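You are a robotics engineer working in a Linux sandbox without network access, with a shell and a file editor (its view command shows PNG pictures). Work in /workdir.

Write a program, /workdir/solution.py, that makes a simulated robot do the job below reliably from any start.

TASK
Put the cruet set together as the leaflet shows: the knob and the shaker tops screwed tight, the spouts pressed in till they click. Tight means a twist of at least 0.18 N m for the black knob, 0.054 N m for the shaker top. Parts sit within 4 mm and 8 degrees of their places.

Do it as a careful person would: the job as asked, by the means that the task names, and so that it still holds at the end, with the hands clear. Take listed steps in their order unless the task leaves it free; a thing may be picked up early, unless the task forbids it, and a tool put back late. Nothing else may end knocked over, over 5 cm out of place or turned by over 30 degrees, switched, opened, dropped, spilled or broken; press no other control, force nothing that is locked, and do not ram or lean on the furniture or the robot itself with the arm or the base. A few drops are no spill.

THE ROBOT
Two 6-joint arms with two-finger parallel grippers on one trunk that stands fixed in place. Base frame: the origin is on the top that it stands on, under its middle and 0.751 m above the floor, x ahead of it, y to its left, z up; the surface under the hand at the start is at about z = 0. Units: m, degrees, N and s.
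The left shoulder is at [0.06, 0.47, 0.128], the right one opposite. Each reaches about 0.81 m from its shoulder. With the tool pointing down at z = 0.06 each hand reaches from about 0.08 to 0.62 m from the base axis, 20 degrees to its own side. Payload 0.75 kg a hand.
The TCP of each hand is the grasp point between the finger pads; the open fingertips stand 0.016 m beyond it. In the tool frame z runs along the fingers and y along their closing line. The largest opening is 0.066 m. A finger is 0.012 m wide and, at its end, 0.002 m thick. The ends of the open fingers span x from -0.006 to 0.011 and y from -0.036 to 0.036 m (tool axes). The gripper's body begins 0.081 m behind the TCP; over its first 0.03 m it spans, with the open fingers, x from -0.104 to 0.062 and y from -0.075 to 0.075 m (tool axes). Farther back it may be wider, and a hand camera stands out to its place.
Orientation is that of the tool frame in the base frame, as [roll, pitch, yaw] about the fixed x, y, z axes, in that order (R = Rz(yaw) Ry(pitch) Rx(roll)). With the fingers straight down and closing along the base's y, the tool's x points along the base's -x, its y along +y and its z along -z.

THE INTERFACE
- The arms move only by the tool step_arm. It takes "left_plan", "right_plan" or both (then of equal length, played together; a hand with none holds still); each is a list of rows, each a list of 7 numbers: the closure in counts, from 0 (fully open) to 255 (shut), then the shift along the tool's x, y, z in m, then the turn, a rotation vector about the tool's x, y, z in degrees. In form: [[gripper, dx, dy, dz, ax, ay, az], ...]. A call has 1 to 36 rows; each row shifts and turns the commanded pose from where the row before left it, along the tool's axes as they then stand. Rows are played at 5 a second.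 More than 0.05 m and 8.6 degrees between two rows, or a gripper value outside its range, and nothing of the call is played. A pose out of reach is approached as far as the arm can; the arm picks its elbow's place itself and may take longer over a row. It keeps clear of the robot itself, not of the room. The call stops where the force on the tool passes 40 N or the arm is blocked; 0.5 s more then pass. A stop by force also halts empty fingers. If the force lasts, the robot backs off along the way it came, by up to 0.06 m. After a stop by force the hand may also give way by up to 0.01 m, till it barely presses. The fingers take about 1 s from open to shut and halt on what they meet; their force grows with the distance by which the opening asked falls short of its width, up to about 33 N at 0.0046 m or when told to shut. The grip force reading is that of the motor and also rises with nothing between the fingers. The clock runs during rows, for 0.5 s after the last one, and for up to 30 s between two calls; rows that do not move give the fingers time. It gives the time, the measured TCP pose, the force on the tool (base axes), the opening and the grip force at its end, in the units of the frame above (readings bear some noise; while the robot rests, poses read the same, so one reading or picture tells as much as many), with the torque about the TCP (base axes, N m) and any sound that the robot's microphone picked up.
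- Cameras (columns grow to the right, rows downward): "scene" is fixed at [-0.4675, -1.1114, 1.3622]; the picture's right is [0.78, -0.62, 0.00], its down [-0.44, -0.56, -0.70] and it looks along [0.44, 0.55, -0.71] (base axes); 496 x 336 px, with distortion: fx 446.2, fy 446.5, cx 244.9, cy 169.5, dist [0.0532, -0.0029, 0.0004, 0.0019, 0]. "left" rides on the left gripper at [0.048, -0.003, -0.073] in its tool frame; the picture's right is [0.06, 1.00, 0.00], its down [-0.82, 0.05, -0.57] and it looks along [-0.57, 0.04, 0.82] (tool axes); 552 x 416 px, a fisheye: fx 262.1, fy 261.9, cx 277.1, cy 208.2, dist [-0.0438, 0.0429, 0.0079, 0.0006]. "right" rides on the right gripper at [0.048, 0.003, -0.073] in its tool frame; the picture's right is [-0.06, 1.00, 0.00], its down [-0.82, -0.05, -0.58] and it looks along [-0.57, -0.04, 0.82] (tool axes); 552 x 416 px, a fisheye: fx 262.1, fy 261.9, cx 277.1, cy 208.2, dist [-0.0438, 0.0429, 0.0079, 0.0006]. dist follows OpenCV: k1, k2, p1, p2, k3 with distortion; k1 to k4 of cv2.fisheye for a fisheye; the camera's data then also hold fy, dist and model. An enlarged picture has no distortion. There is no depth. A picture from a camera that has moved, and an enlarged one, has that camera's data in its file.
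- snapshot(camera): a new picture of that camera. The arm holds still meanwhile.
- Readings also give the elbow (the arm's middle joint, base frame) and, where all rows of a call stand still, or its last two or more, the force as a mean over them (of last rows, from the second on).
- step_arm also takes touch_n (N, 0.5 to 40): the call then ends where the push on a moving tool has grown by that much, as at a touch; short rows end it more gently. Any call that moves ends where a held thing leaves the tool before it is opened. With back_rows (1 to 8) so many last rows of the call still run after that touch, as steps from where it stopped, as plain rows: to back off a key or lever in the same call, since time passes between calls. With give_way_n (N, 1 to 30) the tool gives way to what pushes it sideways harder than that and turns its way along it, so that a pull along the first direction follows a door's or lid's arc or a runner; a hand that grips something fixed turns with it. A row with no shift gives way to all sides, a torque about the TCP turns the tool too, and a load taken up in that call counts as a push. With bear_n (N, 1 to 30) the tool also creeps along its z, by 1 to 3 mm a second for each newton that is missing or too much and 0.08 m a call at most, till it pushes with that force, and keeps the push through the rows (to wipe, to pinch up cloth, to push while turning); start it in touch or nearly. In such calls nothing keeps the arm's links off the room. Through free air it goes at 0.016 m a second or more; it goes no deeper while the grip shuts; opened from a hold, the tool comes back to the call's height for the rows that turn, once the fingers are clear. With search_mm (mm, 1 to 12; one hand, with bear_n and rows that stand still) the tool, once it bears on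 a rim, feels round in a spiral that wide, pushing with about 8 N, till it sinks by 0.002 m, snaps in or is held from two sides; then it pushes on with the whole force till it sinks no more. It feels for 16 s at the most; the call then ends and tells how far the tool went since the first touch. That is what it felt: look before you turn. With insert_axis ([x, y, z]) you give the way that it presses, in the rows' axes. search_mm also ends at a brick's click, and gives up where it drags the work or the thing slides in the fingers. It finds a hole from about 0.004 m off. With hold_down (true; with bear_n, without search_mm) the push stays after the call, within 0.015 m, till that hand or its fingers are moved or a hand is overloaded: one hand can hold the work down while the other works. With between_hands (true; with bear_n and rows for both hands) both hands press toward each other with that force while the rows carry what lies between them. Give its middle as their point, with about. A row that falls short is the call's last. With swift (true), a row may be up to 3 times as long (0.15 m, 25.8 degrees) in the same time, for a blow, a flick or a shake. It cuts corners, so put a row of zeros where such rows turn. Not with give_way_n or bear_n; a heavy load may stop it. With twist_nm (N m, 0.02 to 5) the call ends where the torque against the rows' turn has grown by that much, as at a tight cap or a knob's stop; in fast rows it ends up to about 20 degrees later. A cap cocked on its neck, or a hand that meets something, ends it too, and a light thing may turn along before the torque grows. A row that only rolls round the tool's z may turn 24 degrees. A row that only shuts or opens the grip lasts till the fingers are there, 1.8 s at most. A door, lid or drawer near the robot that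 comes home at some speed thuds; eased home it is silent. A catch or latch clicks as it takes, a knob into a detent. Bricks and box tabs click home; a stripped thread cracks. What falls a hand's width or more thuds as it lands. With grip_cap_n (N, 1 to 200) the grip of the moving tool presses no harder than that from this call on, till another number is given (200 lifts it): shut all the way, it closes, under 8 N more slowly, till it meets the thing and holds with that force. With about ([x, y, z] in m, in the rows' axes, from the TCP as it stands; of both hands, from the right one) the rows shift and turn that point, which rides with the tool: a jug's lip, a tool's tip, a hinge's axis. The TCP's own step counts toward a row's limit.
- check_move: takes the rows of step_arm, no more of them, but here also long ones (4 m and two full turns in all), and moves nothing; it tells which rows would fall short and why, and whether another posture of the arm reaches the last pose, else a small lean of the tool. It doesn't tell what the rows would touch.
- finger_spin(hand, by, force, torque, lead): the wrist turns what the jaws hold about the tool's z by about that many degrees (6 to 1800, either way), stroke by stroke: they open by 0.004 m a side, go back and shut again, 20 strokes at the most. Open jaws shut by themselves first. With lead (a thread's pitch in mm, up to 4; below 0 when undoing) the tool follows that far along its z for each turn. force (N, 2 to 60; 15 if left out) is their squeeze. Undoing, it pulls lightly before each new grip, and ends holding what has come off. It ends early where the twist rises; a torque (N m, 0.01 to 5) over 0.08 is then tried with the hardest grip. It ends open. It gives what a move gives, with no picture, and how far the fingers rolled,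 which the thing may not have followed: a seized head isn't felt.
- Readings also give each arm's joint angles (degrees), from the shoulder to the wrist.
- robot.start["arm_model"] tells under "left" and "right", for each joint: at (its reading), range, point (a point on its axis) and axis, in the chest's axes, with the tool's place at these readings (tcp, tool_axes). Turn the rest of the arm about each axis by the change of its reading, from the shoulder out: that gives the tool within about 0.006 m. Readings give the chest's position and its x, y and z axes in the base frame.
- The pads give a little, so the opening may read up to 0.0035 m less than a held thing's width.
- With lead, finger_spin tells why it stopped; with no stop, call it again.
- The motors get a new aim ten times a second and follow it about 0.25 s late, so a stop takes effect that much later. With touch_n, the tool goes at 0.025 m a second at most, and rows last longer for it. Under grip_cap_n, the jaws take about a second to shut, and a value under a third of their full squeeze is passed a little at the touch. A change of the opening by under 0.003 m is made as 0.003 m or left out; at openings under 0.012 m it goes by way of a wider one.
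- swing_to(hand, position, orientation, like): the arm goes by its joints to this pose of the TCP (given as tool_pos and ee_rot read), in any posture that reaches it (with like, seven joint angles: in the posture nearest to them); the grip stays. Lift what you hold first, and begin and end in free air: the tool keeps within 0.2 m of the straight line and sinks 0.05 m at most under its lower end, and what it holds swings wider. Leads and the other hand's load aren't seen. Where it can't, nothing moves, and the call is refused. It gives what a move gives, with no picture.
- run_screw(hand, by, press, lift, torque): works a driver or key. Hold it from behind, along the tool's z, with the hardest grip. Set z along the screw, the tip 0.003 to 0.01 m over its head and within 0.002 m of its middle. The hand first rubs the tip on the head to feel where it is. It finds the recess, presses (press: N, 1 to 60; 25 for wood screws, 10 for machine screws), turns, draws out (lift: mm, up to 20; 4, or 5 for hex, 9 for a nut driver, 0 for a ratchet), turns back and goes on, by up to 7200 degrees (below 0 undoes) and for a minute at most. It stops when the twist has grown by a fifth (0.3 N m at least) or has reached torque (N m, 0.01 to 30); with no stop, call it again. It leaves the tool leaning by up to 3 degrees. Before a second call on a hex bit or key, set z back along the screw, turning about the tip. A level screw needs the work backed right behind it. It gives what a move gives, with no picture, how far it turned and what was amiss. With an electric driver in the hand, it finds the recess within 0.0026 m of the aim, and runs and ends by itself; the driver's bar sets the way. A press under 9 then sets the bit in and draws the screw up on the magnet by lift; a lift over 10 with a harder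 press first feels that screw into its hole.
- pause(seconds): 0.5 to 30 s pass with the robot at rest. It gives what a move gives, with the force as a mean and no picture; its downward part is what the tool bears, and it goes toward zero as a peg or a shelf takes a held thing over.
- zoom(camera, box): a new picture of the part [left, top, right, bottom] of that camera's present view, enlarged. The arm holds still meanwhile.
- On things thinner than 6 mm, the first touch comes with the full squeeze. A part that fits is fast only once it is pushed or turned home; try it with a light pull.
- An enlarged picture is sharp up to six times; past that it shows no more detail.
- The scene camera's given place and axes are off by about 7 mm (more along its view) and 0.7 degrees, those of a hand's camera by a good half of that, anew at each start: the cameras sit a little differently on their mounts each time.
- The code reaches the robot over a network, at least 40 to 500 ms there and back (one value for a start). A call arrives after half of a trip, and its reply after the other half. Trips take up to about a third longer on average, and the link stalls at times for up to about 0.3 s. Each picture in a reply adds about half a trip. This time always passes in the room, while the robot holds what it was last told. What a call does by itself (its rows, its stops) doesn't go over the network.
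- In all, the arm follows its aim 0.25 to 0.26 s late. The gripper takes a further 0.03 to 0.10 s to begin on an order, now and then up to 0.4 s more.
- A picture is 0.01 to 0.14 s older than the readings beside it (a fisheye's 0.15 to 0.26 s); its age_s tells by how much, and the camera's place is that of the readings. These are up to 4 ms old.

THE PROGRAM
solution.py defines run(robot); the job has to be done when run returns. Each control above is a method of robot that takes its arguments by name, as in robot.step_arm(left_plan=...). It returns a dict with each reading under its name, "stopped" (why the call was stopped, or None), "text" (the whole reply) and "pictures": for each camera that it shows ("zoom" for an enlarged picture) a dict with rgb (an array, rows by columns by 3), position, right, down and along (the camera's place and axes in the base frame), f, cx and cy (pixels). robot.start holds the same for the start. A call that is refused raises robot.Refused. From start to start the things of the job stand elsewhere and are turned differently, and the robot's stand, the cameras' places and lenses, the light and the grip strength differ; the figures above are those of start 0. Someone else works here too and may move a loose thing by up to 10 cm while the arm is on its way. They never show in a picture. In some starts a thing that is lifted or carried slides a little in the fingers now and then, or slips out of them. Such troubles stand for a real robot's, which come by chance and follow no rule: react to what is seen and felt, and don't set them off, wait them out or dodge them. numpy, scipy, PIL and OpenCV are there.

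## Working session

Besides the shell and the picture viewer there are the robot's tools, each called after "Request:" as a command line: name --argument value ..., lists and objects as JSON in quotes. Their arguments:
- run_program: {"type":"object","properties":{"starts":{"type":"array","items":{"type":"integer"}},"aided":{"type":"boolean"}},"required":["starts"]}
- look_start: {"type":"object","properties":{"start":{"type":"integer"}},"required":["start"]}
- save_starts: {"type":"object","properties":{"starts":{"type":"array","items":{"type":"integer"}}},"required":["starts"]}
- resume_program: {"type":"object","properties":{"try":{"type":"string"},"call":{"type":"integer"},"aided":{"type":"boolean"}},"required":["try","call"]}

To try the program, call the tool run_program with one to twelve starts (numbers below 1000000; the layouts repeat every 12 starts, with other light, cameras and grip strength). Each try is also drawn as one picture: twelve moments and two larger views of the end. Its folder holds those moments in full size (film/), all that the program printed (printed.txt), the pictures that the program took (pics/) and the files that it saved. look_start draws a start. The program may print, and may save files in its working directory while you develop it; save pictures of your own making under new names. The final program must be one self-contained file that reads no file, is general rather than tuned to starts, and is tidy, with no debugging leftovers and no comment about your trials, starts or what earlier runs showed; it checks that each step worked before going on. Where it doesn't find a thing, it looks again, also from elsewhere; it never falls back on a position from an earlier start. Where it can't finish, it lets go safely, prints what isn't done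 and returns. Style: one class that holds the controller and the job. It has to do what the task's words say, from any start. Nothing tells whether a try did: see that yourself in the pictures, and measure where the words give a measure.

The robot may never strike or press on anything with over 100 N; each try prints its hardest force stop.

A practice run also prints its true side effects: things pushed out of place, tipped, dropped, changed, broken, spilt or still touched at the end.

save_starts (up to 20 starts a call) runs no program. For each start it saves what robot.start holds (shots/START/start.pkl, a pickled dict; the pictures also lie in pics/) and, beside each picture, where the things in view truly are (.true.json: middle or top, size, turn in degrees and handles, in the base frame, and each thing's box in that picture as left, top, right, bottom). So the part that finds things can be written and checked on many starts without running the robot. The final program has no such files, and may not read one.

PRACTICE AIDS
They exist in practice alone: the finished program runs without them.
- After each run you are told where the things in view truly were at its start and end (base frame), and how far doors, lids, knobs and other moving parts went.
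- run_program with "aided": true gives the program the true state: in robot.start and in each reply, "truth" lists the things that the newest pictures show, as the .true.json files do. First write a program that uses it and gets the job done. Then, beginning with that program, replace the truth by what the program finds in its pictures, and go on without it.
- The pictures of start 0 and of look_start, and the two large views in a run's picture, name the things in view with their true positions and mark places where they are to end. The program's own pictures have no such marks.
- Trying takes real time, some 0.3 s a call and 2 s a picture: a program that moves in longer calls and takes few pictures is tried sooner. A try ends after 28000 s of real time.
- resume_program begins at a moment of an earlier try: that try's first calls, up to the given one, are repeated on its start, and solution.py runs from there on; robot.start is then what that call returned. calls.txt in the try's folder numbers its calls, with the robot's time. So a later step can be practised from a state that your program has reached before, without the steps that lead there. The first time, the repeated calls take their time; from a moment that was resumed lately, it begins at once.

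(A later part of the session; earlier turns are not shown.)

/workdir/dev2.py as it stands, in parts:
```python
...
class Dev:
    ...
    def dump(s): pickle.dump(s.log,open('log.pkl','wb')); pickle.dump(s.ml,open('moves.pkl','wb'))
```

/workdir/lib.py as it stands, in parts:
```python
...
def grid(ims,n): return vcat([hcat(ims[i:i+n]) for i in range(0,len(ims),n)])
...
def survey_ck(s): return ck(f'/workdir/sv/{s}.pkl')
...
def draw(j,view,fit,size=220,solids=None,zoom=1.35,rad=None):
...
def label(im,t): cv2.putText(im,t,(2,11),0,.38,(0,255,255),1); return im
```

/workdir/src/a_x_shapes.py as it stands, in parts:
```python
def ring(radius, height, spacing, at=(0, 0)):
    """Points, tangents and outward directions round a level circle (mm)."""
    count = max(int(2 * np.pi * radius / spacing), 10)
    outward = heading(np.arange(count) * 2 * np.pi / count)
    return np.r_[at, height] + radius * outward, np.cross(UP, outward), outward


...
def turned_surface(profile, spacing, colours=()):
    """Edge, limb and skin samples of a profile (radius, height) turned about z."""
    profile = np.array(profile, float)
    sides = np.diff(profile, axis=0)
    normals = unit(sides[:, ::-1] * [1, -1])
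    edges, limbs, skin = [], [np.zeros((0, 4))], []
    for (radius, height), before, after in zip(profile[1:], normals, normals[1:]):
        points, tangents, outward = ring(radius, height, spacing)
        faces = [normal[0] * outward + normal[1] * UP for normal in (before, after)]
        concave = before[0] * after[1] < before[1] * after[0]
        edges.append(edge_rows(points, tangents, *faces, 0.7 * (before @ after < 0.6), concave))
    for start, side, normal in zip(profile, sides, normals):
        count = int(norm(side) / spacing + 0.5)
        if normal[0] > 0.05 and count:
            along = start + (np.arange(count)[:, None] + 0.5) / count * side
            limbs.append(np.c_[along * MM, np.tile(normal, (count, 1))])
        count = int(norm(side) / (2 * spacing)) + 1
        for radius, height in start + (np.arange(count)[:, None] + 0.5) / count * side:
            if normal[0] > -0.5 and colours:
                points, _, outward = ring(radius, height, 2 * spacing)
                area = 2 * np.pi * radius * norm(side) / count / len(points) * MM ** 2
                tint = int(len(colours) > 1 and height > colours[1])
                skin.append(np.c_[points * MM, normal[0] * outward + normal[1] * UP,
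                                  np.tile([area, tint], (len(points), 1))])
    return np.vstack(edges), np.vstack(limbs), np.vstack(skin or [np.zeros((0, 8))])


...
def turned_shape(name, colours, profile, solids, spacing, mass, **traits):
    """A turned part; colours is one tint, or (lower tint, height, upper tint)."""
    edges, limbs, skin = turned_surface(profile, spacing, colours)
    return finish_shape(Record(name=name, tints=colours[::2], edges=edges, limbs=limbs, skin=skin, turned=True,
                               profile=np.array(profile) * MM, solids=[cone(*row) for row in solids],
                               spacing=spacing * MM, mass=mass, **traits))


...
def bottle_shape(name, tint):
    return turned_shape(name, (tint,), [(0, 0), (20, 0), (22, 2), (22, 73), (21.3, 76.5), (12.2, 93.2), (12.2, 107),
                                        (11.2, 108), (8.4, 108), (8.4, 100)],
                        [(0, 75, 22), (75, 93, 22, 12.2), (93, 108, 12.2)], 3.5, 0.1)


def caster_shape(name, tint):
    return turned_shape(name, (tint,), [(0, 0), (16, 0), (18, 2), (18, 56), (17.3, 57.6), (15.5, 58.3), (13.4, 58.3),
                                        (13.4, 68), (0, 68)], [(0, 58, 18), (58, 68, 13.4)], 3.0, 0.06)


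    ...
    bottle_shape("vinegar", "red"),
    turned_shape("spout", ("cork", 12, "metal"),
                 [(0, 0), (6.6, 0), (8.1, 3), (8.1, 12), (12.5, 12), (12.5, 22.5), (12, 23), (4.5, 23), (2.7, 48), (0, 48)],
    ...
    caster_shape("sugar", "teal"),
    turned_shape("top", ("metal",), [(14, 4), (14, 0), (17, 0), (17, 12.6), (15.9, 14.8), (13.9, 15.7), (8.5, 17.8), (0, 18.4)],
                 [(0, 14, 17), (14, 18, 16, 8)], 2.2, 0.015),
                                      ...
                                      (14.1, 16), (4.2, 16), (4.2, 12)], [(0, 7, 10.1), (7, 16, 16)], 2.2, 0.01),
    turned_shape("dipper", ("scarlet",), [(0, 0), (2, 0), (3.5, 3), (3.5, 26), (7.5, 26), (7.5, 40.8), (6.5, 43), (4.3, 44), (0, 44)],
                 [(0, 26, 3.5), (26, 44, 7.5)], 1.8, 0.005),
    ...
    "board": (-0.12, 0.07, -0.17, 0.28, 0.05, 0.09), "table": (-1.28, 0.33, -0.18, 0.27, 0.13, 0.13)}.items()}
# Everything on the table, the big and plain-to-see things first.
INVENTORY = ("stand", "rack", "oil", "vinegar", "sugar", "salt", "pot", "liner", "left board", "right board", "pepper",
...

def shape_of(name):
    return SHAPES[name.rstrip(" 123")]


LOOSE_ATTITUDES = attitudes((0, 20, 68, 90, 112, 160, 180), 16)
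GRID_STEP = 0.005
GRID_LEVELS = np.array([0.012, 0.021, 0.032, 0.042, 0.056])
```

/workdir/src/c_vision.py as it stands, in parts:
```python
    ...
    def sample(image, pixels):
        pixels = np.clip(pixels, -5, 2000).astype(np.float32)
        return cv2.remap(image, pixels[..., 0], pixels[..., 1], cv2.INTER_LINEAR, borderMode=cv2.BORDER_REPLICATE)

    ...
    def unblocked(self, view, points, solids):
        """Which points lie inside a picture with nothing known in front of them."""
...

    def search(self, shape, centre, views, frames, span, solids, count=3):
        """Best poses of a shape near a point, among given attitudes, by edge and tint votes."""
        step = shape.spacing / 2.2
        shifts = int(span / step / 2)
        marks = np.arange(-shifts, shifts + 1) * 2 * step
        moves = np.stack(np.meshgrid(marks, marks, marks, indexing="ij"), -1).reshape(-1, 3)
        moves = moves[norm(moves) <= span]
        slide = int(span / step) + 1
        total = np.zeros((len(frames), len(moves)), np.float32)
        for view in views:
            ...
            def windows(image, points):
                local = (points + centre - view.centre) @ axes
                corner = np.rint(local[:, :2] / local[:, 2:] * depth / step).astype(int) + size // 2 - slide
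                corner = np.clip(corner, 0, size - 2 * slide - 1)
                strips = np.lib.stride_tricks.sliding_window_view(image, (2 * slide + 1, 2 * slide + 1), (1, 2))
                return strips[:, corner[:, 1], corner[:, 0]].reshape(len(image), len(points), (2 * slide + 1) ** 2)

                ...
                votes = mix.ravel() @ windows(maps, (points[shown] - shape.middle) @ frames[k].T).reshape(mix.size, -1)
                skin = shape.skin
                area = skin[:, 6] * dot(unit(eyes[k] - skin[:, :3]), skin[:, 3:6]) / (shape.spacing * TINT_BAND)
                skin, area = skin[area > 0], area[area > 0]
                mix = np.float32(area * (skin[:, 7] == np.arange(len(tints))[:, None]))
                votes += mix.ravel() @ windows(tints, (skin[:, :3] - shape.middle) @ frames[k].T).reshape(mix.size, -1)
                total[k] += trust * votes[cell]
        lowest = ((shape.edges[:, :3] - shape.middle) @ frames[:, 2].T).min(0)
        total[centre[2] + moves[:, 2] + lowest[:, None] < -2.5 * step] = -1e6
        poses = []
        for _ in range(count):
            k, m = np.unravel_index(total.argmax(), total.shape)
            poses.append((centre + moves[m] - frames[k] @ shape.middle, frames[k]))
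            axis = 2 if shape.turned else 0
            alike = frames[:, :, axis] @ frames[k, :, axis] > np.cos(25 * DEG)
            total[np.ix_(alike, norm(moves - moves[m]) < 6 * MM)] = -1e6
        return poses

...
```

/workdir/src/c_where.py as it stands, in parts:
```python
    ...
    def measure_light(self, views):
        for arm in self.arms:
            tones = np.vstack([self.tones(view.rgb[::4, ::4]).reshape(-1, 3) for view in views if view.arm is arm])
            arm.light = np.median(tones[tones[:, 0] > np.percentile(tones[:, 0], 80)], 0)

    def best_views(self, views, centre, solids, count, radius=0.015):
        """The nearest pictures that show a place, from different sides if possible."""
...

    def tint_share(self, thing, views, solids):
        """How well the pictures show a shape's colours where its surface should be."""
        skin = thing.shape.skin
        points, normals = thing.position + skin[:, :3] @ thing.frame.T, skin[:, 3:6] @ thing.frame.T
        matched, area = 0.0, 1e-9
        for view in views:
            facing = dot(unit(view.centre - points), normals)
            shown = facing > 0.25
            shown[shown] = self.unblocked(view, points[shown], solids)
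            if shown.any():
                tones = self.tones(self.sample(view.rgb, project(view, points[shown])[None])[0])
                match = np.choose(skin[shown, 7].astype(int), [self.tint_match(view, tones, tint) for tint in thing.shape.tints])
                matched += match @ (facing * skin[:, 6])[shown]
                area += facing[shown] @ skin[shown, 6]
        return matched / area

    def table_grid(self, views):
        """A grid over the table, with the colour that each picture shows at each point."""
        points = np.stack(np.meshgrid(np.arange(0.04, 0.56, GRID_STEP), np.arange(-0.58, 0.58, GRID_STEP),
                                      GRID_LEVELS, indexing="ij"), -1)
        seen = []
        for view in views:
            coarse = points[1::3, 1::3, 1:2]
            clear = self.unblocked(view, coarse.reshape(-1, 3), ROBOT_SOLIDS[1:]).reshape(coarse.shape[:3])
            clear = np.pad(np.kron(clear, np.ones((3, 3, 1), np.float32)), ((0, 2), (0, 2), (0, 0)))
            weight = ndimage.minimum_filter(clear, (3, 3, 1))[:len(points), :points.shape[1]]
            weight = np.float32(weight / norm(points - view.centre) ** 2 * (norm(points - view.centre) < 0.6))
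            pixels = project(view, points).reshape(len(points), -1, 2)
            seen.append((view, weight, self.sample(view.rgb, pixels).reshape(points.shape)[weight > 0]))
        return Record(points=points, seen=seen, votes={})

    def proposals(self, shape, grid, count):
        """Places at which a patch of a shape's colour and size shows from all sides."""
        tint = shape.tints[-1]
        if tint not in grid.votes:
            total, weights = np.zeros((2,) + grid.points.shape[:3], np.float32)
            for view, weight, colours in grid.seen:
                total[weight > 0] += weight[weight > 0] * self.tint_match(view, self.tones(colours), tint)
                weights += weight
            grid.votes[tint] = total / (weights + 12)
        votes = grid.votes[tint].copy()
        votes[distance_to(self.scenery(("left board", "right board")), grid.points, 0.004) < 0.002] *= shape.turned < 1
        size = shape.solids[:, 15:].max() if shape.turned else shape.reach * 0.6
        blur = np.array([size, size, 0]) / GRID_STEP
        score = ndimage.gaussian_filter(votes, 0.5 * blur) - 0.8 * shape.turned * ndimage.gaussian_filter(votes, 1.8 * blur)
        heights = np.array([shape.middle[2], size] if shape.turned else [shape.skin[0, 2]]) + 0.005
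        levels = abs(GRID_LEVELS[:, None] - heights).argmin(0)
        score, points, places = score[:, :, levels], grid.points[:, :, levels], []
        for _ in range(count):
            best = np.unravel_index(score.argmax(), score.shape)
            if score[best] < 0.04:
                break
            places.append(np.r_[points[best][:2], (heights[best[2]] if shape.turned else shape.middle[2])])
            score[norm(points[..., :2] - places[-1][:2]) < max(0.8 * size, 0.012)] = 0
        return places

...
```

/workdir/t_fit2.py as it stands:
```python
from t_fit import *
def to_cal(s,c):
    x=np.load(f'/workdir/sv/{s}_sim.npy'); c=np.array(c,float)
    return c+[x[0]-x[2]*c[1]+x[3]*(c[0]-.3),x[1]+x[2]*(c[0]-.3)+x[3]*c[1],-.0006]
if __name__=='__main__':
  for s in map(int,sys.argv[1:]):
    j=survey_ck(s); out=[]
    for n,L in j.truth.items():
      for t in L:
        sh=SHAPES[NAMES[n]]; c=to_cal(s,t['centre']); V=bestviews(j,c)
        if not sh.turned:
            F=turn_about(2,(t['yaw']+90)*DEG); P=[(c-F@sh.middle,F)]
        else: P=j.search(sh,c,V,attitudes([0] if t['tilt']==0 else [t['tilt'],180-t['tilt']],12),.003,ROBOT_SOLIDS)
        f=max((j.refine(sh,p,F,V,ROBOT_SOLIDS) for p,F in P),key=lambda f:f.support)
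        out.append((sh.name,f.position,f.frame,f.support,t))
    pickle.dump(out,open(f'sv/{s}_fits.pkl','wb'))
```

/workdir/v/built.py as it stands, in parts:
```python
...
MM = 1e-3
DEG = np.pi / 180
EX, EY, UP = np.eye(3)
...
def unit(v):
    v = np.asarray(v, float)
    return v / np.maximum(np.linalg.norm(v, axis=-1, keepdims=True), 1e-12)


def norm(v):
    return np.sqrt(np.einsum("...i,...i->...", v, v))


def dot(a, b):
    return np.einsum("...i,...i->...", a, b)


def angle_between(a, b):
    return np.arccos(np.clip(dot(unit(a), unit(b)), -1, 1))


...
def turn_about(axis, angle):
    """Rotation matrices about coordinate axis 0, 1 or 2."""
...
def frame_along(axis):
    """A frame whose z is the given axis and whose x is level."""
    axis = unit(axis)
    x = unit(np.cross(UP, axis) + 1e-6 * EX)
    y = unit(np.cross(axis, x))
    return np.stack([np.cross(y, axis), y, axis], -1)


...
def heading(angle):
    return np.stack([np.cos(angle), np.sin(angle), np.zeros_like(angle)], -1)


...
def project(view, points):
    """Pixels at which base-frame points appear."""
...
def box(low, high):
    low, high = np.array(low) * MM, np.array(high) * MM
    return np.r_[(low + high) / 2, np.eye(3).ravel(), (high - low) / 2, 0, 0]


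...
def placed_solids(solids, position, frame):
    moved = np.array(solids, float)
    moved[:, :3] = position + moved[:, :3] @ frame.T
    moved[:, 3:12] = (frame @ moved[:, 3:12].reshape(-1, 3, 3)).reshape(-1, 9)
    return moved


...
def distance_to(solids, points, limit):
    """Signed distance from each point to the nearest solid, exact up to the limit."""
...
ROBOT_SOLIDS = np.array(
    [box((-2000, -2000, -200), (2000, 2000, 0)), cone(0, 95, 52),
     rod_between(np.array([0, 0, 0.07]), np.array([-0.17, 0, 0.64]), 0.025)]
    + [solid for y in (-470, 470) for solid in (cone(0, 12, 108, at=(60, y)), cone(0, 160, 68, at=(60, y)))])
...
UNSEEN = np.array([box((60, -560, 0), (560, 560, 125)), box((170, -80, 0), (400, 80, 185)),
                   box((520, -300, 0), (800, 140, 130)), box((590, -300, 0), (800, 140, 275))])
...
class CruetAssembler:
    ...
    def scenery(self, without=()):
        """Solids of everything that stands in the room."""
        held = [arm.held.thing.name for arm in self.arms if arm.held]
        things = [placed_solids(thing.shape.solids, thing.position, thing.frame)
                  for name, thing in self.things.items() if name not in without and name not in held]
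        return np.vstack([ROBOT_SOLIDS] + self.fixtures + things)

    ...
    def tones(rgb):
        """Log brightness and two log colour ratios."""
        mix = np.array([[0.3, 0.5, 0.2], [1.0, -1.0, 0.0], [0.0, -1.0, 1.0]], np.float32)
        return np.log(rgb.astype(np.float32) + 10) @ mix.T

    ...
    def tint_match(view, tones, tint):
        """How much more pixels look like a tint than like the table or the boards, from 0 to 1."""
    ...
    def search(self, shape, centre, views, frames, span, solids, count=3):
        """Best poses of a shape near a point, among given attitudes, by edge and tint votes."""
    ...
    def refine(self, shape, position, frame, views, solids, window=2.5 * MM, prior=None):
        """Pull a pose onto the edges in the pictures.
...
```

View /workdir/v/m.png

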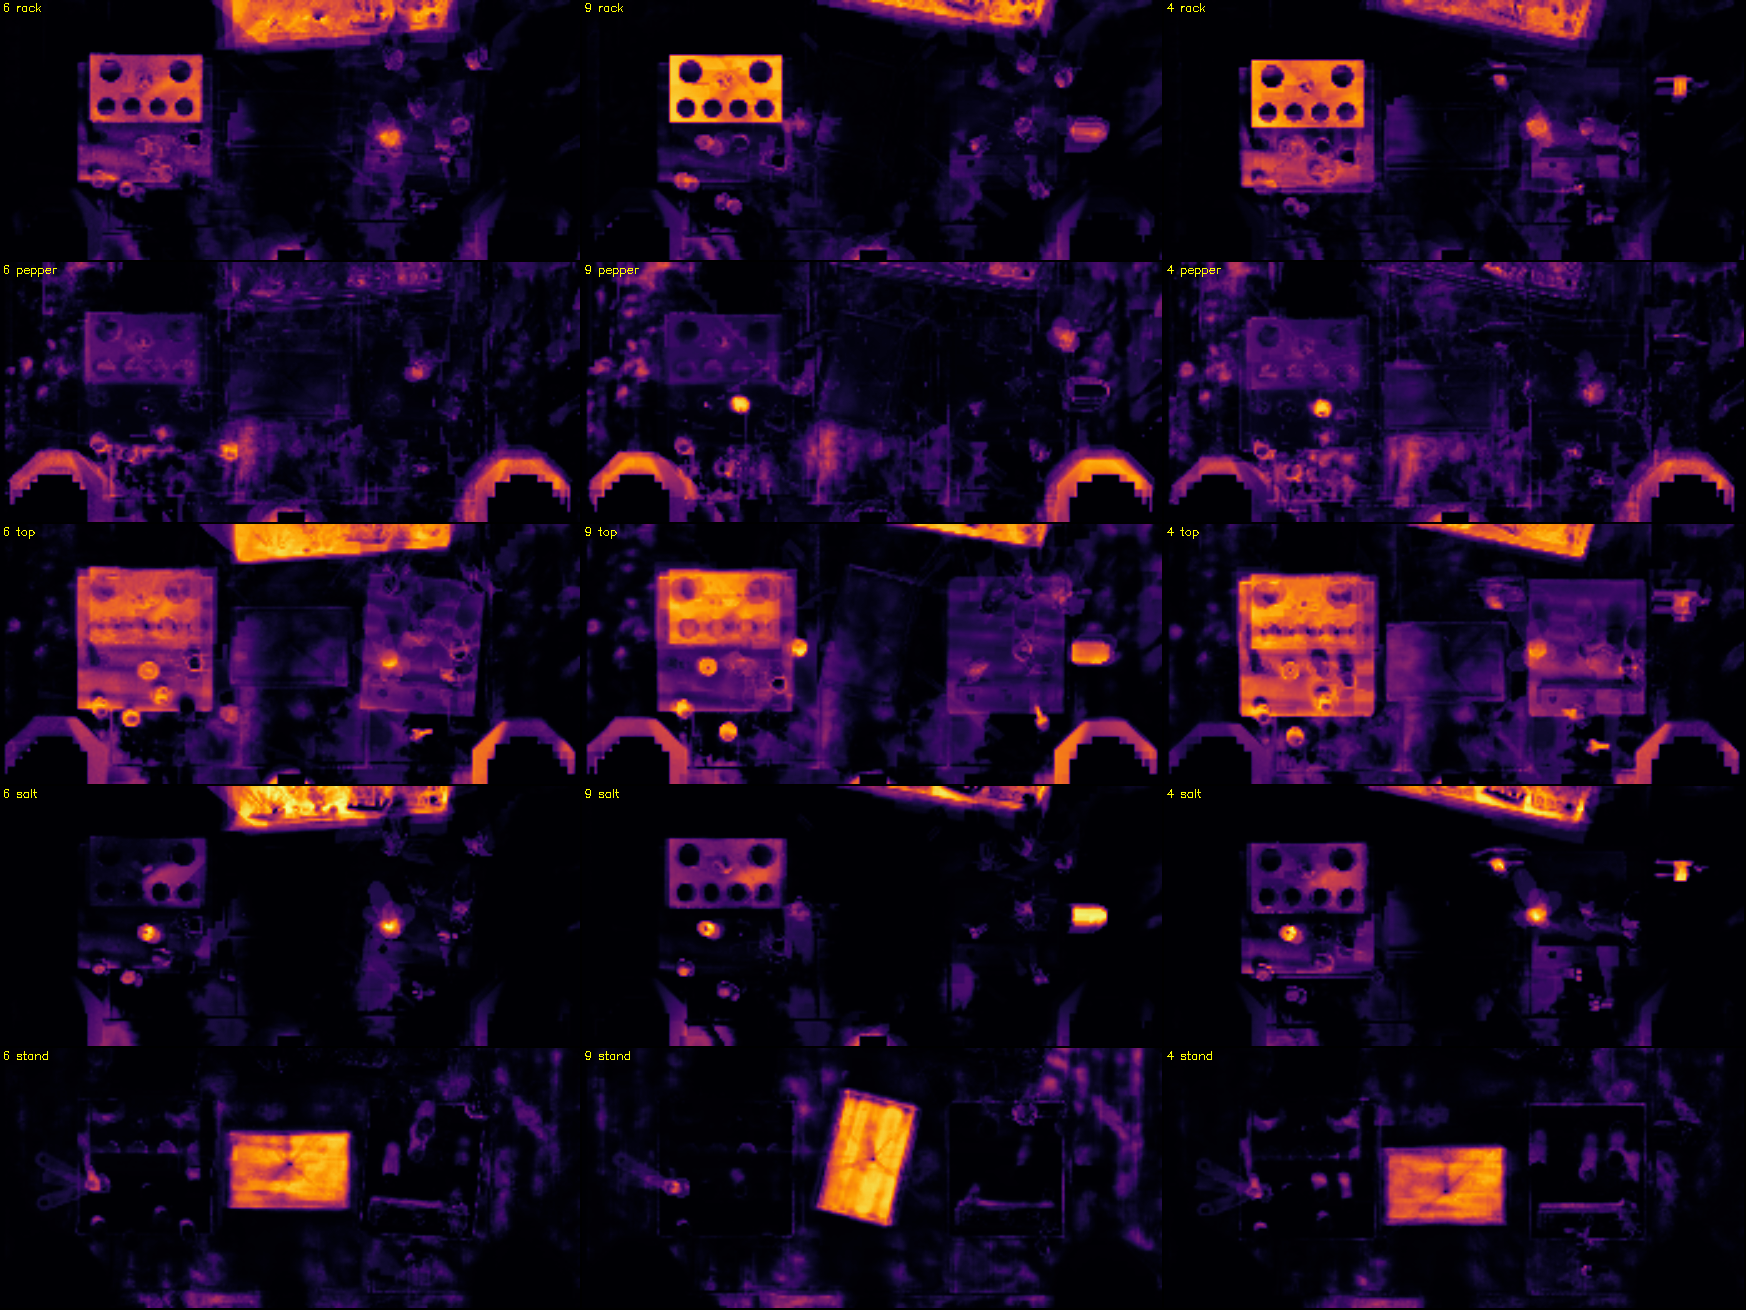

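```bash
cd /workdir && python3 - <<'EOF'
p='src/a_x_shapes.py'; s=open(p).read()
def rep(a,b):
    global s
    assert a in s,a
    s=s.replace(a,b)
rep('''            if normal[0] > -0.5 and colours:
                points, _, outward = ring(radius, height, 2 * spacing)
                area = 2 * np.pi * radius * norm(side) / count / len(points) * MM ** 2
                tint = int(len(colours) > 1 and height > colours[1])
                skin.append(np.c_[points * MM, normal[0] * outward + normal[1] * UP,
                                  np.tile([area, tint], (len(points), 1))])''','''            for tint, (_, low, high) in enumerate(colours):
                if normal[0] > -0.5 and low <= height <= high:
                    points, _, outward = ring(radius, height, 2 * spacing)
                    area = 2 * np.pi * radius * norm(side) / count / len(points) * MM ** 2
                    skin.append(np.c_[points * MM, normal[0] * outward + normal[1] * UP,
                                      np.tile([area, tint], (len(points), 1))])''')
rep('''    """A turned part; colours is one tint, or (lower tint, height, upper tint)."""
''','''    """A turned part; colours is one tint, or a list of bands (tint, from height, to height)."""
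    colours = [(colours, 0, 200)] if isinstance(colours, str) else colours
''')
rep('tints=colours[::2]','tints=[band[0] for band in colours]')
rep('''turned_shape(name, (tint,), [(0, 0), (20, 0)''','''turned_shape(name, [(tint, 0, 35), (tint, 58, 108)], [(0, 0), (20, 0)''')
rep('''turned_shape(name, (tint,), [(0, 0), (16, 0)''','''turned_shape(name, [(tint, 0, 36), (tint, 54, 68)], [(0, 0), (16, 0)''')
rep('turned_shape(name, (tint,),','turned_shape(name, tint,')
rep('("cork", 12, "metal")','[("cork", 0, 11.9), ("metal", 12, 48)]')
rep('"top", ("metal",)','"top", [("metal", 12, 19)]')
rep('("scarlet",)','[("scarlet", 26, 44)]')
for t in ('black','yellow','blue'): rep('("%s",)'%t,'"%s"'%t)
a=s.index('# Everything on the table'); b=s.index('def shape_of')
s=s[:a]+'''LARGE_THINGS = ("stand", "rack", "left board", "right board")
SMALL_THINGS = ("stem", "collar", "knob", "oil", "vinegar", "spout 1", "spout 2", "salt", "pepper", "sugar",
                "top 1", "top 2", "top 3", "pot", "liner", "lid", "dipper")
LEAFLET_LEAN = 30 * DEG


'''+s[b:]
open(p,'w').write(s)
p='src/c_where.py'; s=open(p).read()
a=s.index('    def proposals')
s=s[:a]+'''    def proposals(self, shape, grid):
        """Places at which a patch of a shape's colour and size shows from all sides, the best first."""
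        tint = shape.tints[-1]
        if tint not in grid.votes:
            total, weights = np.zeros((2,) + grid.points.shape[:3], np.float32)
            for view, weight, colours in grid.seen:
                total[weight > 0] += weight[weight > 0] * self.tint_match(view, self.tones(colours), tint)
                weights += weight
            grid.votes[tint] = total / (weights + 12)
        size = shape.solids[:, 15:].max() if shape.turned else shape.reach * 0.6
        blur = np.array([size, size, 0]) / GRID_STEP
        free = distance_to(np.vstack([ROBOT_SOLIDS[1:]] + self.fixtures), grid.points * [1, 1, 0.5], 0.02) > 0.015
        votes = grid.votes[tint] * (free | shape.turned)
        score = ndimage.gaussian_filter(votes, 0.5 * blur) - 0.8 * shape.turned * ndimage.gaussian_filter(votes, 1.7 * blur)
        if shape.turned:
            free &= distance_to(self.scenery(("left board", "right board")), grid.points, 0.004) > 0.002
            choices = [(shape.skin[:, 2].mean(), shape.middle[2]), (size, size)]
        else:
            choices = [(shape.skin[0, 2], shape.middle[2])]
        seen_at, middles = np.array(choices).T + 0.005
        levels = abs(GRID_LEVELS[:, None] - seen_at).argmin(0)
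        score, points = (score * free)[:, :, levels], grid.points[:, :, levels, :2]
        while score.max() > 0.04:
            best = np.unravel_index(score.argmax(), score.shape)
            yield np.r_[points[best], middles[best[2]]]
            score[norm(points - points[best]) < max(size, 0.014)] = 0

    def fit_near(self, shape, centre, views, solids, frames, span):
        """The best fit of a shape near a point; its merit tells how sure the pictures make it."""
        views = self.best_views(views, centre, solids, 5 if shape.turned else 7, 0.5 * shape.reach)
        fits = [self.refine(shape, position, frame, views, solids, 1.1 * shape.spacing)
                for position, frame in self.search(shape, centre, views, frames, span, solids)] if views else []
        for fit in fits:
            fit.tint = self.tint_share(fit, views, solids)
            fit.merit = fit.support * np.sqrt(fit.tint * min(1.0, fit.sightings / 2.5))
        return max(fits, key=lambda fit: fit.merit, default=None)

    @staticmethod
    def overlap(thing, solids):
        """How deep a thing reaches into solids."""
        balls = thing.shape.balls
        return (balls[:, 3] - distance_to(solids, thing.position + balls[:, :3] @ thing.frame.T, 0.02)).max()

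    def find_things(self, names, grid, tries=6):
        """Look for things anywhere in the pictures of a grid; the surest fits take their places first."""
        views, candidates = [entry[0] for entry in grid.seen], []
        for name in names:
            self.things.pop(name, None)
        for shape in {shape_of(name).name: shape_of(name) for name in names}.values():
            wanted, solids, found = sum(shape_of(name) is shape for name in names), self.scenery(), []
            frames = LOOSE_ATTITUDES if shape.turned else turn_about(2, np.arange(0, 360, 4) * DEG)
            for place in itertools.islice(self.proposals(shape, grid), tries + 2 * wanted):
                if any(fit.merit > SURE and norm(middle_of(fit) - place) < shape.reach for fit in found):
                    continue
                fit = self.fit_near(shape, place, views, solids, frames, max(0.011, 0.4 * shape.reach))
                found += [fit] if fit else []
                if sum(fit.merit > SURE for fit in found) >= wanted + (shape.name in ("spout", "top")):
                    break
            candidates += found
        self.log += candidates
        for fit in sorted(candidates, key=lambda fit: -fit.merit):
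            name = next((name for name in names if shape_of(name) is fit.shape and name not in self.things), None)
            if name and fit.merit > DOUBTFUL and self.overlap(fit, self.scenery(LARGE_THINGS[2:])) < 0.006:
                fit.name, self.things[name] = name, fit
        return [name for name in names if name not in self.things]

    def find_leaflet(self, marks):
        """A solid for the leaning leaflet and the room behind it, from the landmarks on its face."""
        marks = marks[(marks[:, 2] > 0.02) & (marks[:, 0] > 0.42) & (norm(marks[:, :2]) < 0.9)]
        frames = turn_about(2, np.arange(-45, 46) * DEG) @ turn_about(1, LEAFLET_LEAN)
        depths = marks @ frames[:, :, 0].T
        level = abs(depths[:, None] - depths) < 0.003
        if len(marks) == 0 or level.sum(1).max() < 8:
            return UNSEEN[2:]
        mark, k = np.unravel_index(level.sum(1).argmax(), depths.shape)
        face = marks[level[mark, :, k]] @ frames[k] / MM
        depth = np.median(face[:, 0])
        foot = depth * np.tan(LEAFLET_LEAN)
        solid = box((depth - 2, face[:, 1].max() - 430, foot), (depth + 200, face[:, 1].min() + 430, foot + 315))
        return placed_solids([solid], np.zeros(3), frames[k])
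'''
open(p,'w').write(s)
s=open('src/a_x_shapes.py').read()
s+='''SURE, DOUBTFUL = 0.42, 0.2


def middle_of(thing):
    return thing.position + thing.frame @ thing.shape.middle
'''
open('src/a_x_shapes.py','w').write(s)
EOF
cat > t_inv.py <<'EOF'
from t_fit2 import *
for s in map(int,sys.argv[1:]):
    j=survey_ck(s); j.log=[]; j.measure_light(j.views); t0=time.process_time()
    j.fixtures=[j.find_leaflet(j.marks)]; g=j.table_grid(j.views)
    miss=j.find_things(LARGE_THINGS,g,3)+j.find_things(SMALL_THINGS,g); L=j.fixtures[0][0]
    print('start',s,'cpu %.0f'%(time.process_time()-t0),miss,'leaflet',L[:3],'yaw %.0f w %.2f'%(np.arctan2(-L[4],L[7])/DEG,2*L[13]))
    ims=[]; o=[]
    for name in LARGE_THINGS+SMALL_THINGS:
        if name in miss: continue
        T=[t for n,L in j.truth.items() for t in L if NAMES[n]==shape_of(name).name]; f=j.things[name]
        d=min([norm(middle_of(f)-to_cal(s,t['centre'])) for t in T],default=0)/MM
        tl=angle_between(f.frame[:,2],UP)/DEG
        rival=max([u.merit for u in j.log if u.shape is f.shape and all(norm(middle_of(u)-middle_of(w))>.015 for w in j.things.values() if w.shape is f.shape)],default=0)
        o.append('%s %.0f/%.0f%s%s'%(name[:3]+name[-1]*(name[-1] in'123'),f.merit*100,rival*100,' T%.0f'%tl if tl>4 else '',' D%.0f!'%d if d>3 else ''))
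        ims+=[label(draw(j,v,f,150,j.scenery([name])),name) for v in j.best_views(j.views,middle_of(f),j.scenery([name]),2)]
    print('   ',', '.join(o),flush=True)
    cv2.imwrite(f'v/inv{s}.png',grid(ims,12)); del j.log; pickle.dump(j.__dict__,open(f'sv/{s}_inv.pkl','wb'))
EOF
(timeout 570 python3 t_inv.py 0 1 2 3 4 5 > v/a.txt 2>&1 &  timeout 570 python3 t_inv.py 6 7 8 9 10 11 > v/b.txt 2>&1; wait; cat v/a.txt v/b.txt)
```

```text
Traceback (most recent call last):
  File "/workdir/t_inv.py", line 5, in <module>
    miss=j.find_things(LARGE_THINGS,g,3)+j.find_things(SMALL_THINGS,g); L=j.fixtures[0][0]
                                         ~~~~~~~~~~~~~^^^^^^^^^^^^^^^^
  File "/workdir/v/built.py", line 1295, in find_things
    fit = self.fit_near(shape, place, views, solids, frames, max(0.011, 0.4 * shape.reach))
  File "/workdir/v/built.py", line 1272, in fit_near
    for position, frame in self.search(shape, centre, views, frames, span, solids)] if views else []
                           ~~~~~~~~~~~^^^^^^^^^^^^^^^^^^^^^^^^^^^^^^^^^^^^^^^^^^^^
  File "/workdir/v/built.py", line 1117, in search
    votes += mix.ravel() @ windows(tints, (skin[:, :3] - shape.middle) @ frames[k].T).reshape(mix.size, -1)
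                           ~~~~~~~~~~~~~~~~~~~~~~~~~~~~~~~~~~~~~~~~~~~~~~~~~~~~~~~~~~~~~~~~~~^^^^^^^^^^^^^^
ValueError: cannot reshape array of size 0 into shape (0,newaxis)
Traceback (most recent call last):
  File "/workdir/t_inv.py", line 5, in <module>
    miss=j.find_things(LARGE_THINGS,g,3)+j.find_things(SMALL_THINGS,g); L=j.fixtures[0][0]
                                         ~~~~~~~~~~~~~^^^^^^^^^^^^^^^^
  File "/workdir/v/built.py", line 1295, in find_things
    fit = self.fit_near(shape, place, views, solids, frames, max(0.011, 0.4 * shape.reach))
  File "/workdir/v/built.py", line 1272, in fit_near
    for position, frame in self.search(shape, centre, views, frames, span, solids)] if views else []
                           ~~~~~~~~~~~^^^^^^^^^^^^^^^^^^^^^^^^^^^^^^^^^^^^^^^^^^^^
  File "/workdir/v/built.py", line 1117, in search
    votes += mix.ravel() @ windows(tints, (skin[:, :3] - shape.middle) @ frames[k].T).reshape(mix.size, -1)
                           ~~~~~~~~~~~~~~~~~~~~~~~~~~~~~~~~~~~~~~~~~~~~~~~~~~~~~~~~~~~~~~~~~~^^^^^^^^^^^^^^
ValueError: cannot reshape array of size 0 into shape (0,newaxis)
```

```bash
cd /workdir && python3 - <<'EOF'
p='src/a_x_shapes.py'; s=open(p).read()
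s=s.replace('[(14, 4), (14, 0), (17, 0), (17, 12.6)','[(0, 12), (14, 12), (14, 0), (17, 0), (17, 12.6)')
open(p,'w').write(s)
p='src/c_vision.py'; s=open(p).read()
s=s.replace("reshape(len(image), len(points), (2 * slide + 1) ** 2)","reshape(-1, (2 * slide + 1) ** 2)").replace(".reshape(mix.size, -1)","")
open(p,'w').write(s)
EOF
(timeout 570 python3 t_inv.py 0 1 2 3 4 5 > v/a.txt 2>&1 &  timeout 570 python3 t_inv.py 6 7 8 9 10 11 > v/b.txt 2>&1; wait; cat v/a.txt v/b.txt)
```

```text
start 0 cpu 23 ['spout 1', 'spout 2', 'dipper'] leaflet [ 0.69 -0.09  0.09] yaw -0 w 0.48
    sta 49/0, rac 58/0, lef 42/0, rig 45/0, ste 53/0, col 62/0 T178, kno 44/0, oil 43/0, vin 45/0 T89, sal 54/18 T179 D10!, pep 35/19, sug 56/0 T89, top1 54/55 T5, top2 51/55, top3 47/55 T8, pot 49/0 T91, lin 54/0, lid 57/0
start 1 cpu 35 ['spout 2'] leaflet [ 0.7  -0.13  0.09] yaw 12 w 0.47
    sta 44/0, rac 51/0, lef 33/33, rig 29/29, ste 46/0, col 45/0, kno 34/21 T7, oil 48/0, vin 42/0, spo1 27/30 T66 D11!, sal 48/17, pep 26/23 T178 D8!, sug 43/0, top1 56/52 T14, top2 52/52 T27, top3 52/52 T7, pot 40/37, lin 42/18 T177 D3!, lid 35/29 T33, dip 27/21 T6 D8!
start 2 cpu 31 ['collar', 'dipper'] leaflet [ 0.72 -0.15  0.09] yaw -13 w 0.50
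    sta 48/0, rac 59/0, lef 32/35 T6, rig 40/27, ste 55/0, kno 44/0 T10, oil 46/16, vin 42/0 T90, spo1 42/31 T90, spo2 26/31 T18 D603!, sal 41/28, pep 32/20 T179 D8!, sug 44/0, top1 61/25 T5, top2 53/25 T10, top3 49/25 T4, pot 46/29, lin 45/0 T179, lid 48/0 T5
start 3 cpu 34 ['collar'] leaflet [ 0.7  -0.13  0.09] yaw -14 w 0.47
    sta 49/0, rac 57/0, lef 34/33 T6, rig 38/26, ste 54/0, kno 51/0 T15, oil 43/0, vin 37/21, spo1 44/29 T90, spo2 25/29 T76 D6!, sal 48/0, pep 31/19, sug 44/0 T88, top1 68/33 T18, top2 56/33 T4, top3 50/33 T30, pot 40/36, lin 46/0 T5, lid 53/0, dip 25/21 T12 D10!
start 4 cpu 41 [] leaflet [ 0.65 -0.33  0.09] yaw -12 w 0.08
    sta 47/0, rac 51/0, lef 41/36, rig 37/22, ste 54/11 T180, col 63/0 T178, kno 44/0 T4, oil 41/31 T89, vin 41/24 T90, spo1 28/31 T77 D7!, spo2 21/31 T24 D474!, sal 43/0, pep 31/21, sug 36/19 T178 D8!, top1 47/34 T11, top2 40/34 T86, top3 34/34 T151, pot 41/33, lin 45/0, lid 46/0 T4, dip 21/28 D12!
start 5 cpu 28 ['spout 2', 'sugar'] leaflet [ 0.7  -0.16  0.09] yaw -2 w 0.34
    sta 50/0, rac 57/0, lef 41/36, rig 47/24, ste 52/0 T180, col 57/0 T153, kno 46/0, oil 55/16, vin 55/32 T90, spo1 25/30 T15 D667!, sal 57/0, pep 36/22, top1 54/49 T5, top2 51/49 T6, top3 47/49 T85, pot 57/20, lin 46/0 T88, lid 57/0 T7, dip 29/25 D9!
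start 6 cpu 45 ['collar'] leaflet [ 0.66 -0.1   0.09] yaw 4 w 0.47
    sta 49/0, rac 42/13, lef 31/34, rig 41/26, ste 48/0 T179, kno 36/26 T88, oil 47/0, vin 43/0, spo1 36/29 T90, spo2 27/29 T73 D6!, sal 53/17 T179 D9!, pep 32/22, sug 45/0 T179 D9!, top1 54/38 T14, top2 51/38, top3 47/38 T8, pot 31/30 T121 D502!, lin 42/0, lid 47/0 T19, dip 23/20 D15!
start 7 cpu 31 [] leaflet [ 0.7  -0.1   0.09] yaw -8 w 0.48
    sta 49/0, rac 49/0, lef 33/28, rig 37/26, ste 45/11 T180, col 55/0, kno 37/24 T6, oil 45/0, vin 48/25 T91, spo1 34/29 T65, spo2 28/29 T23 D469!, sal 49/17 T179 D10!, pep 29/22, sug 48/0 T179 D10!, top1 53/44 T86, top2 53/44 T5, top3 50/44 T8, pot 50/18, lin 44/0 T178, lid 47/0, dip 21/24 T6 D12!
start 8 cpu 29 ['spout 1', 'spout 2', 'dipper'] leaflet [ 0.69 -0.15  0.09] yaw -11 w 0.49
    sta 55/0, rac 56/0, lef 34/32, rig 45/27, ste 56/0, col 57/0, kno 41/28 T4, oil 56/0, vin 50/0, sal 56/17 T66, pep 38/22 T178 D10!, sug 49/0, top1 61/43 T6, top2 46/43 T6, top3 43/43 T6, pot 42/19, lin 52/0, lid 46/0 T4
start 9 cpu 36 ['collar', 'spout 2', 'dipper'] leaflet [ 0.71 -0.17  0.09] yaw -10 w 0.48
    sta 52/0, rac 58/0, lef 34/31, rig 42/26, ste 58/0, kno 43/0 T10, oil 47/0, vin 39/18, spo1 36/30 T88, sal 40/15 T87, pep 32/21, sug 48/0, top1 77/53, top2 54/53 T5, top3 54/53 T24, pot 49/0 T24 D3!, lin 49/0, lid 40/33 T33
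start 10 cpu 39 ['spout 2', 'dipper'] leaflet [ 0.74 -0.06  0.09] yaw 9 w 0.49
    sta 42/0, rac 55/0, lef 33/32 T5, rig 38/29, ste 50/0 T179, col 59/13, kno 48/0 T12 D4!, oil 35/23, vin 32/17, spo1 35/30 T90, sal 39/24 T88 D3!, pep 24/19, sug 38/25, top1 60/41 T26, top2 57/41 T22, top3 48/41 T6, pot 45/0 T94 D3!, lin 49/0 T177, lid 49/0 T10
start 11 cpu 32 [] leaflet [ 0.7  -0.14  0.09] yaw -9 w 0.47
    sta 54/0, rac 66/0, lef 37/30, rig 40/27, ste 59/0 T180, col 68/0, kno 41/20, oil 47/0, vin 36/19, spo1 40/33 T91, spo2 28/33 T72 D8!, sal 45/16, pep 33/21, sug 47/0, top1 60/53, top2 58/53 T5, top3 57/53, pot 35/34 T124 D545!, lin 57/0 T91, lid 52/0 T27, dip 20/18 T20 D13!
```

```bash
cd /workdir && python3 - <<'EOF'
p='src/c_vision.py'; s=open(p).read()
def rep(a,b):
    global s
    assert a in s,a
    s=s.replace(a,b)
rep('def search(self, shape, centre, views, frames, span, solids, count=3):','def search(self, shape, centre, views, frames, span, solids, heights, count=3):')
rep('''"""Best poses of a shape near a point, among given attitudes, by edge and tint votes."""''','''"""Best poses of a shape near a point, by edge and tint votes; its lowest point lies within heights."""''')
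rep('''        total[centre[2] + moves[:, 2] + lowest[:, None] < -2.5 * step] = -1e6
''','''        lowest = centre[2] + moves[:, 2] + lowest[:, None]
        total[(lowest < heights[0] - 1.5 * step) | (lowest > heights[1] + 1.5 * step)] = -1e6
''')
open(p,'w').write(s)
p='src/c_where.py'; s=open(p).read()
a=s.index('    def tint_share'); b=s.index('    def table_grid')
s=s[:a]+'''    def tint_share(self, thing, views, solids):
        """How well the pictures show a shape's colours on its surface, and other colours round it."""
        shape, sums = thing.shape, np.full((2, 2), [0.0, 1e-9])
        points, normals = thing.position + shape.skin[:, :3] @ thing.frame.T, shape.skin[:, 3:6] @ thing.frame.T
        for view in views:
            facing = dot(unit(view.centre - points), normals)
            shown = facing > 0.25
            shown[shown] = self.unblocked(view, points[shown], solids)
            if shown.any():
                around = heading(np.arange(12) * np.pi / 6) @ frame_along(middle_of(thing) - view.centre).T
                girth = ((points - middle_of(thing)) @ around.T).max(0)[:, None] + 0.007
                both = np.vstack([points[shown], middle_of(thing) + around * girth])
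                tones = self.tones(self.sample(view.rgb, project(view, both)[None])[0])
                match = np.array([self.tint_match(view, tones, tint) for tint in shape.tints])
                area = (facing * shape.skin[:, 6])[shown]
                sums[0] += np.choose(shape.skin[shown, 7].astype(int), match[:, :-12]) @ area, area.sum()
                sums[1] += match[-1, -12:].mean(), 1
        inside, outside = sums[:, 0] / sums[:, 1]
        return max(inside - 0.6 * outside * (shape.tints[-1] != "metal"), 0)

'''+s[b:]
a=s.index('    def fit_near'); b=s.index('    @staticmethod\n    def overlap')
s=s[:a]+'''    def fit_near(self, shape, centre, views, solids, frames, span):
        """The best fit of a shape that rests near a point; its merit tells how sure the pictures make it."""
        views = self.best_views(views, centre, solids, 5 if shape.turned else 7, 0.5 * shape.reach)
        if not views:
            return None
        columns = centre * [1, 1, 0] + shape.reach * heading(np.arange(8) * np.pi / 4)[:, None] + np.arange(0.001, 0.03, 0.002)[:, None] * UP
        ground = (distance_to(solids, columns, 0.001) < 0).sum(1) * 0.002
        level = None if shape.turned else np.diag(np.array([0.03, 0.03, 0.002, 0.002, 0.002, 0.3]) ** -2)
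        fits = [self.refine(shape, position, frame, views, solids, 1.1 * shape.spacing, level) for position, frame
                in self.search(shape, centre, views, frames, span, solids, (ground.min(), ground.max()))]
        for fit in fits:
            fit.tint = self.tint_share(fit, views, solids)
            fit.gap = distance_to(solids, fit.position + shape.edges[:, :3] @ fit.frame.T, 0.02).min() * shape.turned
            fit.merit = fit.support * np.sqrt(fit.tint * min(1.0, fit.sightings / 2.5)) / (1 + (fit.gap / 0.007) ** 2)
        return max(fits, key=lambda fit: fit.merit)

'''+s[b:]
rep('self.overlap(fit, self.scenery(LARGE_THINGS[2:])) < 0.006','self.overlap(fit, self.scenery()) < 0.007')
rep('''box((depth - 2, face[:, 1].max() - 430, foot), (depth + 200, face[:, 1].min() + 430, foot + 315))''','''box((depth - 2, min(face[:, 1].max() - 430, face[:, 1].min()), foot),
                    (depth + 200, max(face[:, 1].min() + 430, face[:, 1].max()), foot + 315))''')
open(p,'w').write(s)
EOF
sed -i 's/    cv2.imwrite(f.v.inv{s}.png.,grid(ims,12)); del j.log;/    cv2.imwrite(f"v\/inv{s}.png",grid(ims,12));/' t_inv.py
(timeout 570 python3 t_inv.py 0 1 2 3 4 5 > v/a.txt 2>&1 &  timeout 570 python3 t_inv.py 6 7 8 9 10 11 > v/b.txt 2>&1; wait; cat v/a.txt v/b.txt)
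```

```text
start 0 cpu 40 ['rack', 'spout 1', 'spout 2', 'dipper'] leaflet [ 0.69 -0.09  0.09] yaw -0 w 0.48
    sta 45/0, lef 23/37, rig 39/23, ste 52/0, col 61/0 T178, kno 38/15, oil 49/0, vin 43/0 T89, sal 51/10, pep 32/14, sug 54/0 T89, top1 53/39, top2 48/39, top3 44/39 T8, pot 47/0 T91, lin 52/17, lid 56/0
start 1 cpu 59 ['rack', 'stem', 'spout 2', 'top 3', 'dipper'] leaflet [ 0.7  -0.13  0.09] yaw 12 w 0.47
    sta 41/21, lef 28/23, rig 25/24, col 46/0 T18 D4!, kno 29/16 T165, oil 47/0, vin 42/0, spo1 20/23 T20 D17!, sal 47/13, pep 23/20, sug 45/8, top1 44/30 T7, top2 40/30 T155, pot 36/26, lin 36/15, lid 35/23 T33
start 2 cpu 48 ['rack', 'stem', 'collar', 'knob', 'spout 2', 'top 3', 'liner', 'dipper'] leaflet [ 0.72 -0.15  0.09] yaw -13 w 0.50
    sta 44/0, lef 21/30, rig 34/21, oil 45/11, vin 37/20 T90, spo1 24/26 T19 D529!, sal 39/15, pep 28/16, sug 41/8, top1 51/30 T10, top2 23/30 T116, pot 44/23, lid 47/0 T5
start 3 cpu 41 ['rack', 'pepper', 'dipper'] leaflet [ 0.7  -0.13  0.09] yaw -14 w 0.47
    sta 46/0, lef 27/28, rig 32/21, ste 50/0 T180, col 52/0 T180, kno 31/22 T6, oil 42/0, vin 35/13, spo1 44/24 T90, spo2 23/24 T76 D6!, sal 47/0, sug 44/0 T88, top1 63/32 T20, top2 38/32 T30, top3 38/32 T10, pot 39/23, lin 47/0, lid 50/0
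start 4 cpu 54 ['rack', 'right board', 'vinegar', 'spout 1', 'spout 2'] leaflet [ 0.65 -0.33  0.09] yaw -12 w 0.78
    sta 43/0, lef 34/30, ste 35/16 T180 D9!, col 25/20 T28, kno 31/17 T29 D6!, oil 40/19 T89, sal 43/0, pep 27/16, sug 32/11, top1 34/28 T153, top2 32/28 T167, top3 30/28 T85, pot 38/25, lin 21/14 T179 D5!, lid 45/0 T4, dip 23/19 T64 D200!
start 5 cpu 41 ['rack', 'spout 2', 'dipper'] leaflet [ 0.7  -0.16  0.09] yaw -2 w 0.52
    sta 46/0, lef 25/34, rig 39/23, ste 52/0, col 56/0 T153, kno 40/17, oil 54/12, vin 21/14 T68 D71!, spo1 21/24 T65 D769!, sal 56/0, pep 34/17, sug 55/0, top1 46/38 T4, top2 46/38 T6, top3 35/38 T151, pot 56/16, lin 44/0 T90, lid 55/0 T7
start 6 cpu 46 ['rack', 'spout 2', 'dipper'] leaflet [ 0.66 -0.1   0.09] yaw 4 w 0.47
    sta 44/0, lef 23/28, rig 34/19, ste 47/0 T179, col 48/0, kno 30/23 T88, oil 45/0, vin 49/0, spo1 36/24 T90, sal 52/13, pep 30/17, sug 46/0, top1 46/34, top2 41/34 T6, top3 38/34 T22, pot 25/22 T114 D589!, lin 41/16, lid 45/0 T19
start 7 cpu 49 ['rack', 'left board', 'spout 2', 'salt', 'dipper'] leaflet [ 0.7  -0.1   0.09] yaw -8 w 0.48
    sta 45/0, rig 31/22, ste 25/17 D12!, col 25/23 T80, kno 28/19 T20 D4!, oil 44/0, vin 43/23 T91, spo1 33/27 T65, pep 27/16, sug 46/0, top1 37/26 T11, top2 36/26 T177, top3 32/26 T177, pot 47/12, lin 26/10 T176 D6!, lid 33/22 T21 D4!
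start 8 cpu 46 ['rack', 'collar', 'spout 1', 'spout 2', 'dipper'] leaflet [ 0.69 -0.15  0.09] yaw -11 w 0.49
    sta 52/0, lef 21/30, rig 37/21, ste 39/18, kno 27/15 T11, oil 55/0, vin 48/0, sal 56/9 T66, pep 33/16, sug 47/11, top1 45/66 T6, top2 43/66 T6, top3 34/66 T10, pot 47/21, lin 49/0, lid 45/0
start 9 cpu 48 ['rack', 'spout 2', 'pepper', 'dipper'] leaflet [ 0.71 -0.17  0.09] yaw -10 w 0.48
    sta 49/0, lef 21/27, rig 34/21, ste 42/0, col 55/22 T178, kno 28/17 T10, oil 46/0, vin 33/7, spo1 35/23 T87, sal 38/18 T87, sug 46/0, top1 50/68 T9, top2 46/68 T24, top3 36/68 T9, pot 49/0 T24 D3!, lin 44/0, lid 37/28 T33
start 10 cpu 67 ['rack', 'spout 1', 'spout 2', 'pepper', 'dipper'] leaflet [ 0.74 -0.06  0.09] yaw 9 w 0.49
    sta 39/23, lef 20/27, rig 32/19, ste 36/14 T179, col 50/10 T4, kno 29/16 T9 D4!, oil 33/18, vin 30/10, sal 37/17 T88 D3!, sug 36/24, top1 54/41 T22, top2 53/41 T25, top3 39/41, pot 44/0 T94 D3!, lin 51/17 T180, lid 40/22 T11
start 11 cpu 44 ['rack', 'spout 2', 'dipper'] leaflet [ 0.7  -0.14  0.09] yaw -9 w 0.47
    sta 51/0, lef 25/30, rig 33/22, ste 56/0, col 68/0 T179, kno 36/17, oil 46/0, vin 33/10, spo1 40/23 T91, sal 45/10, pep 30/19, sug 45/0, top1 59/36, top2 56/36, top3 52/36 T5, pot 26/25 T121 D570!, lin 56/0 T91, lid 51/0 T27
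```

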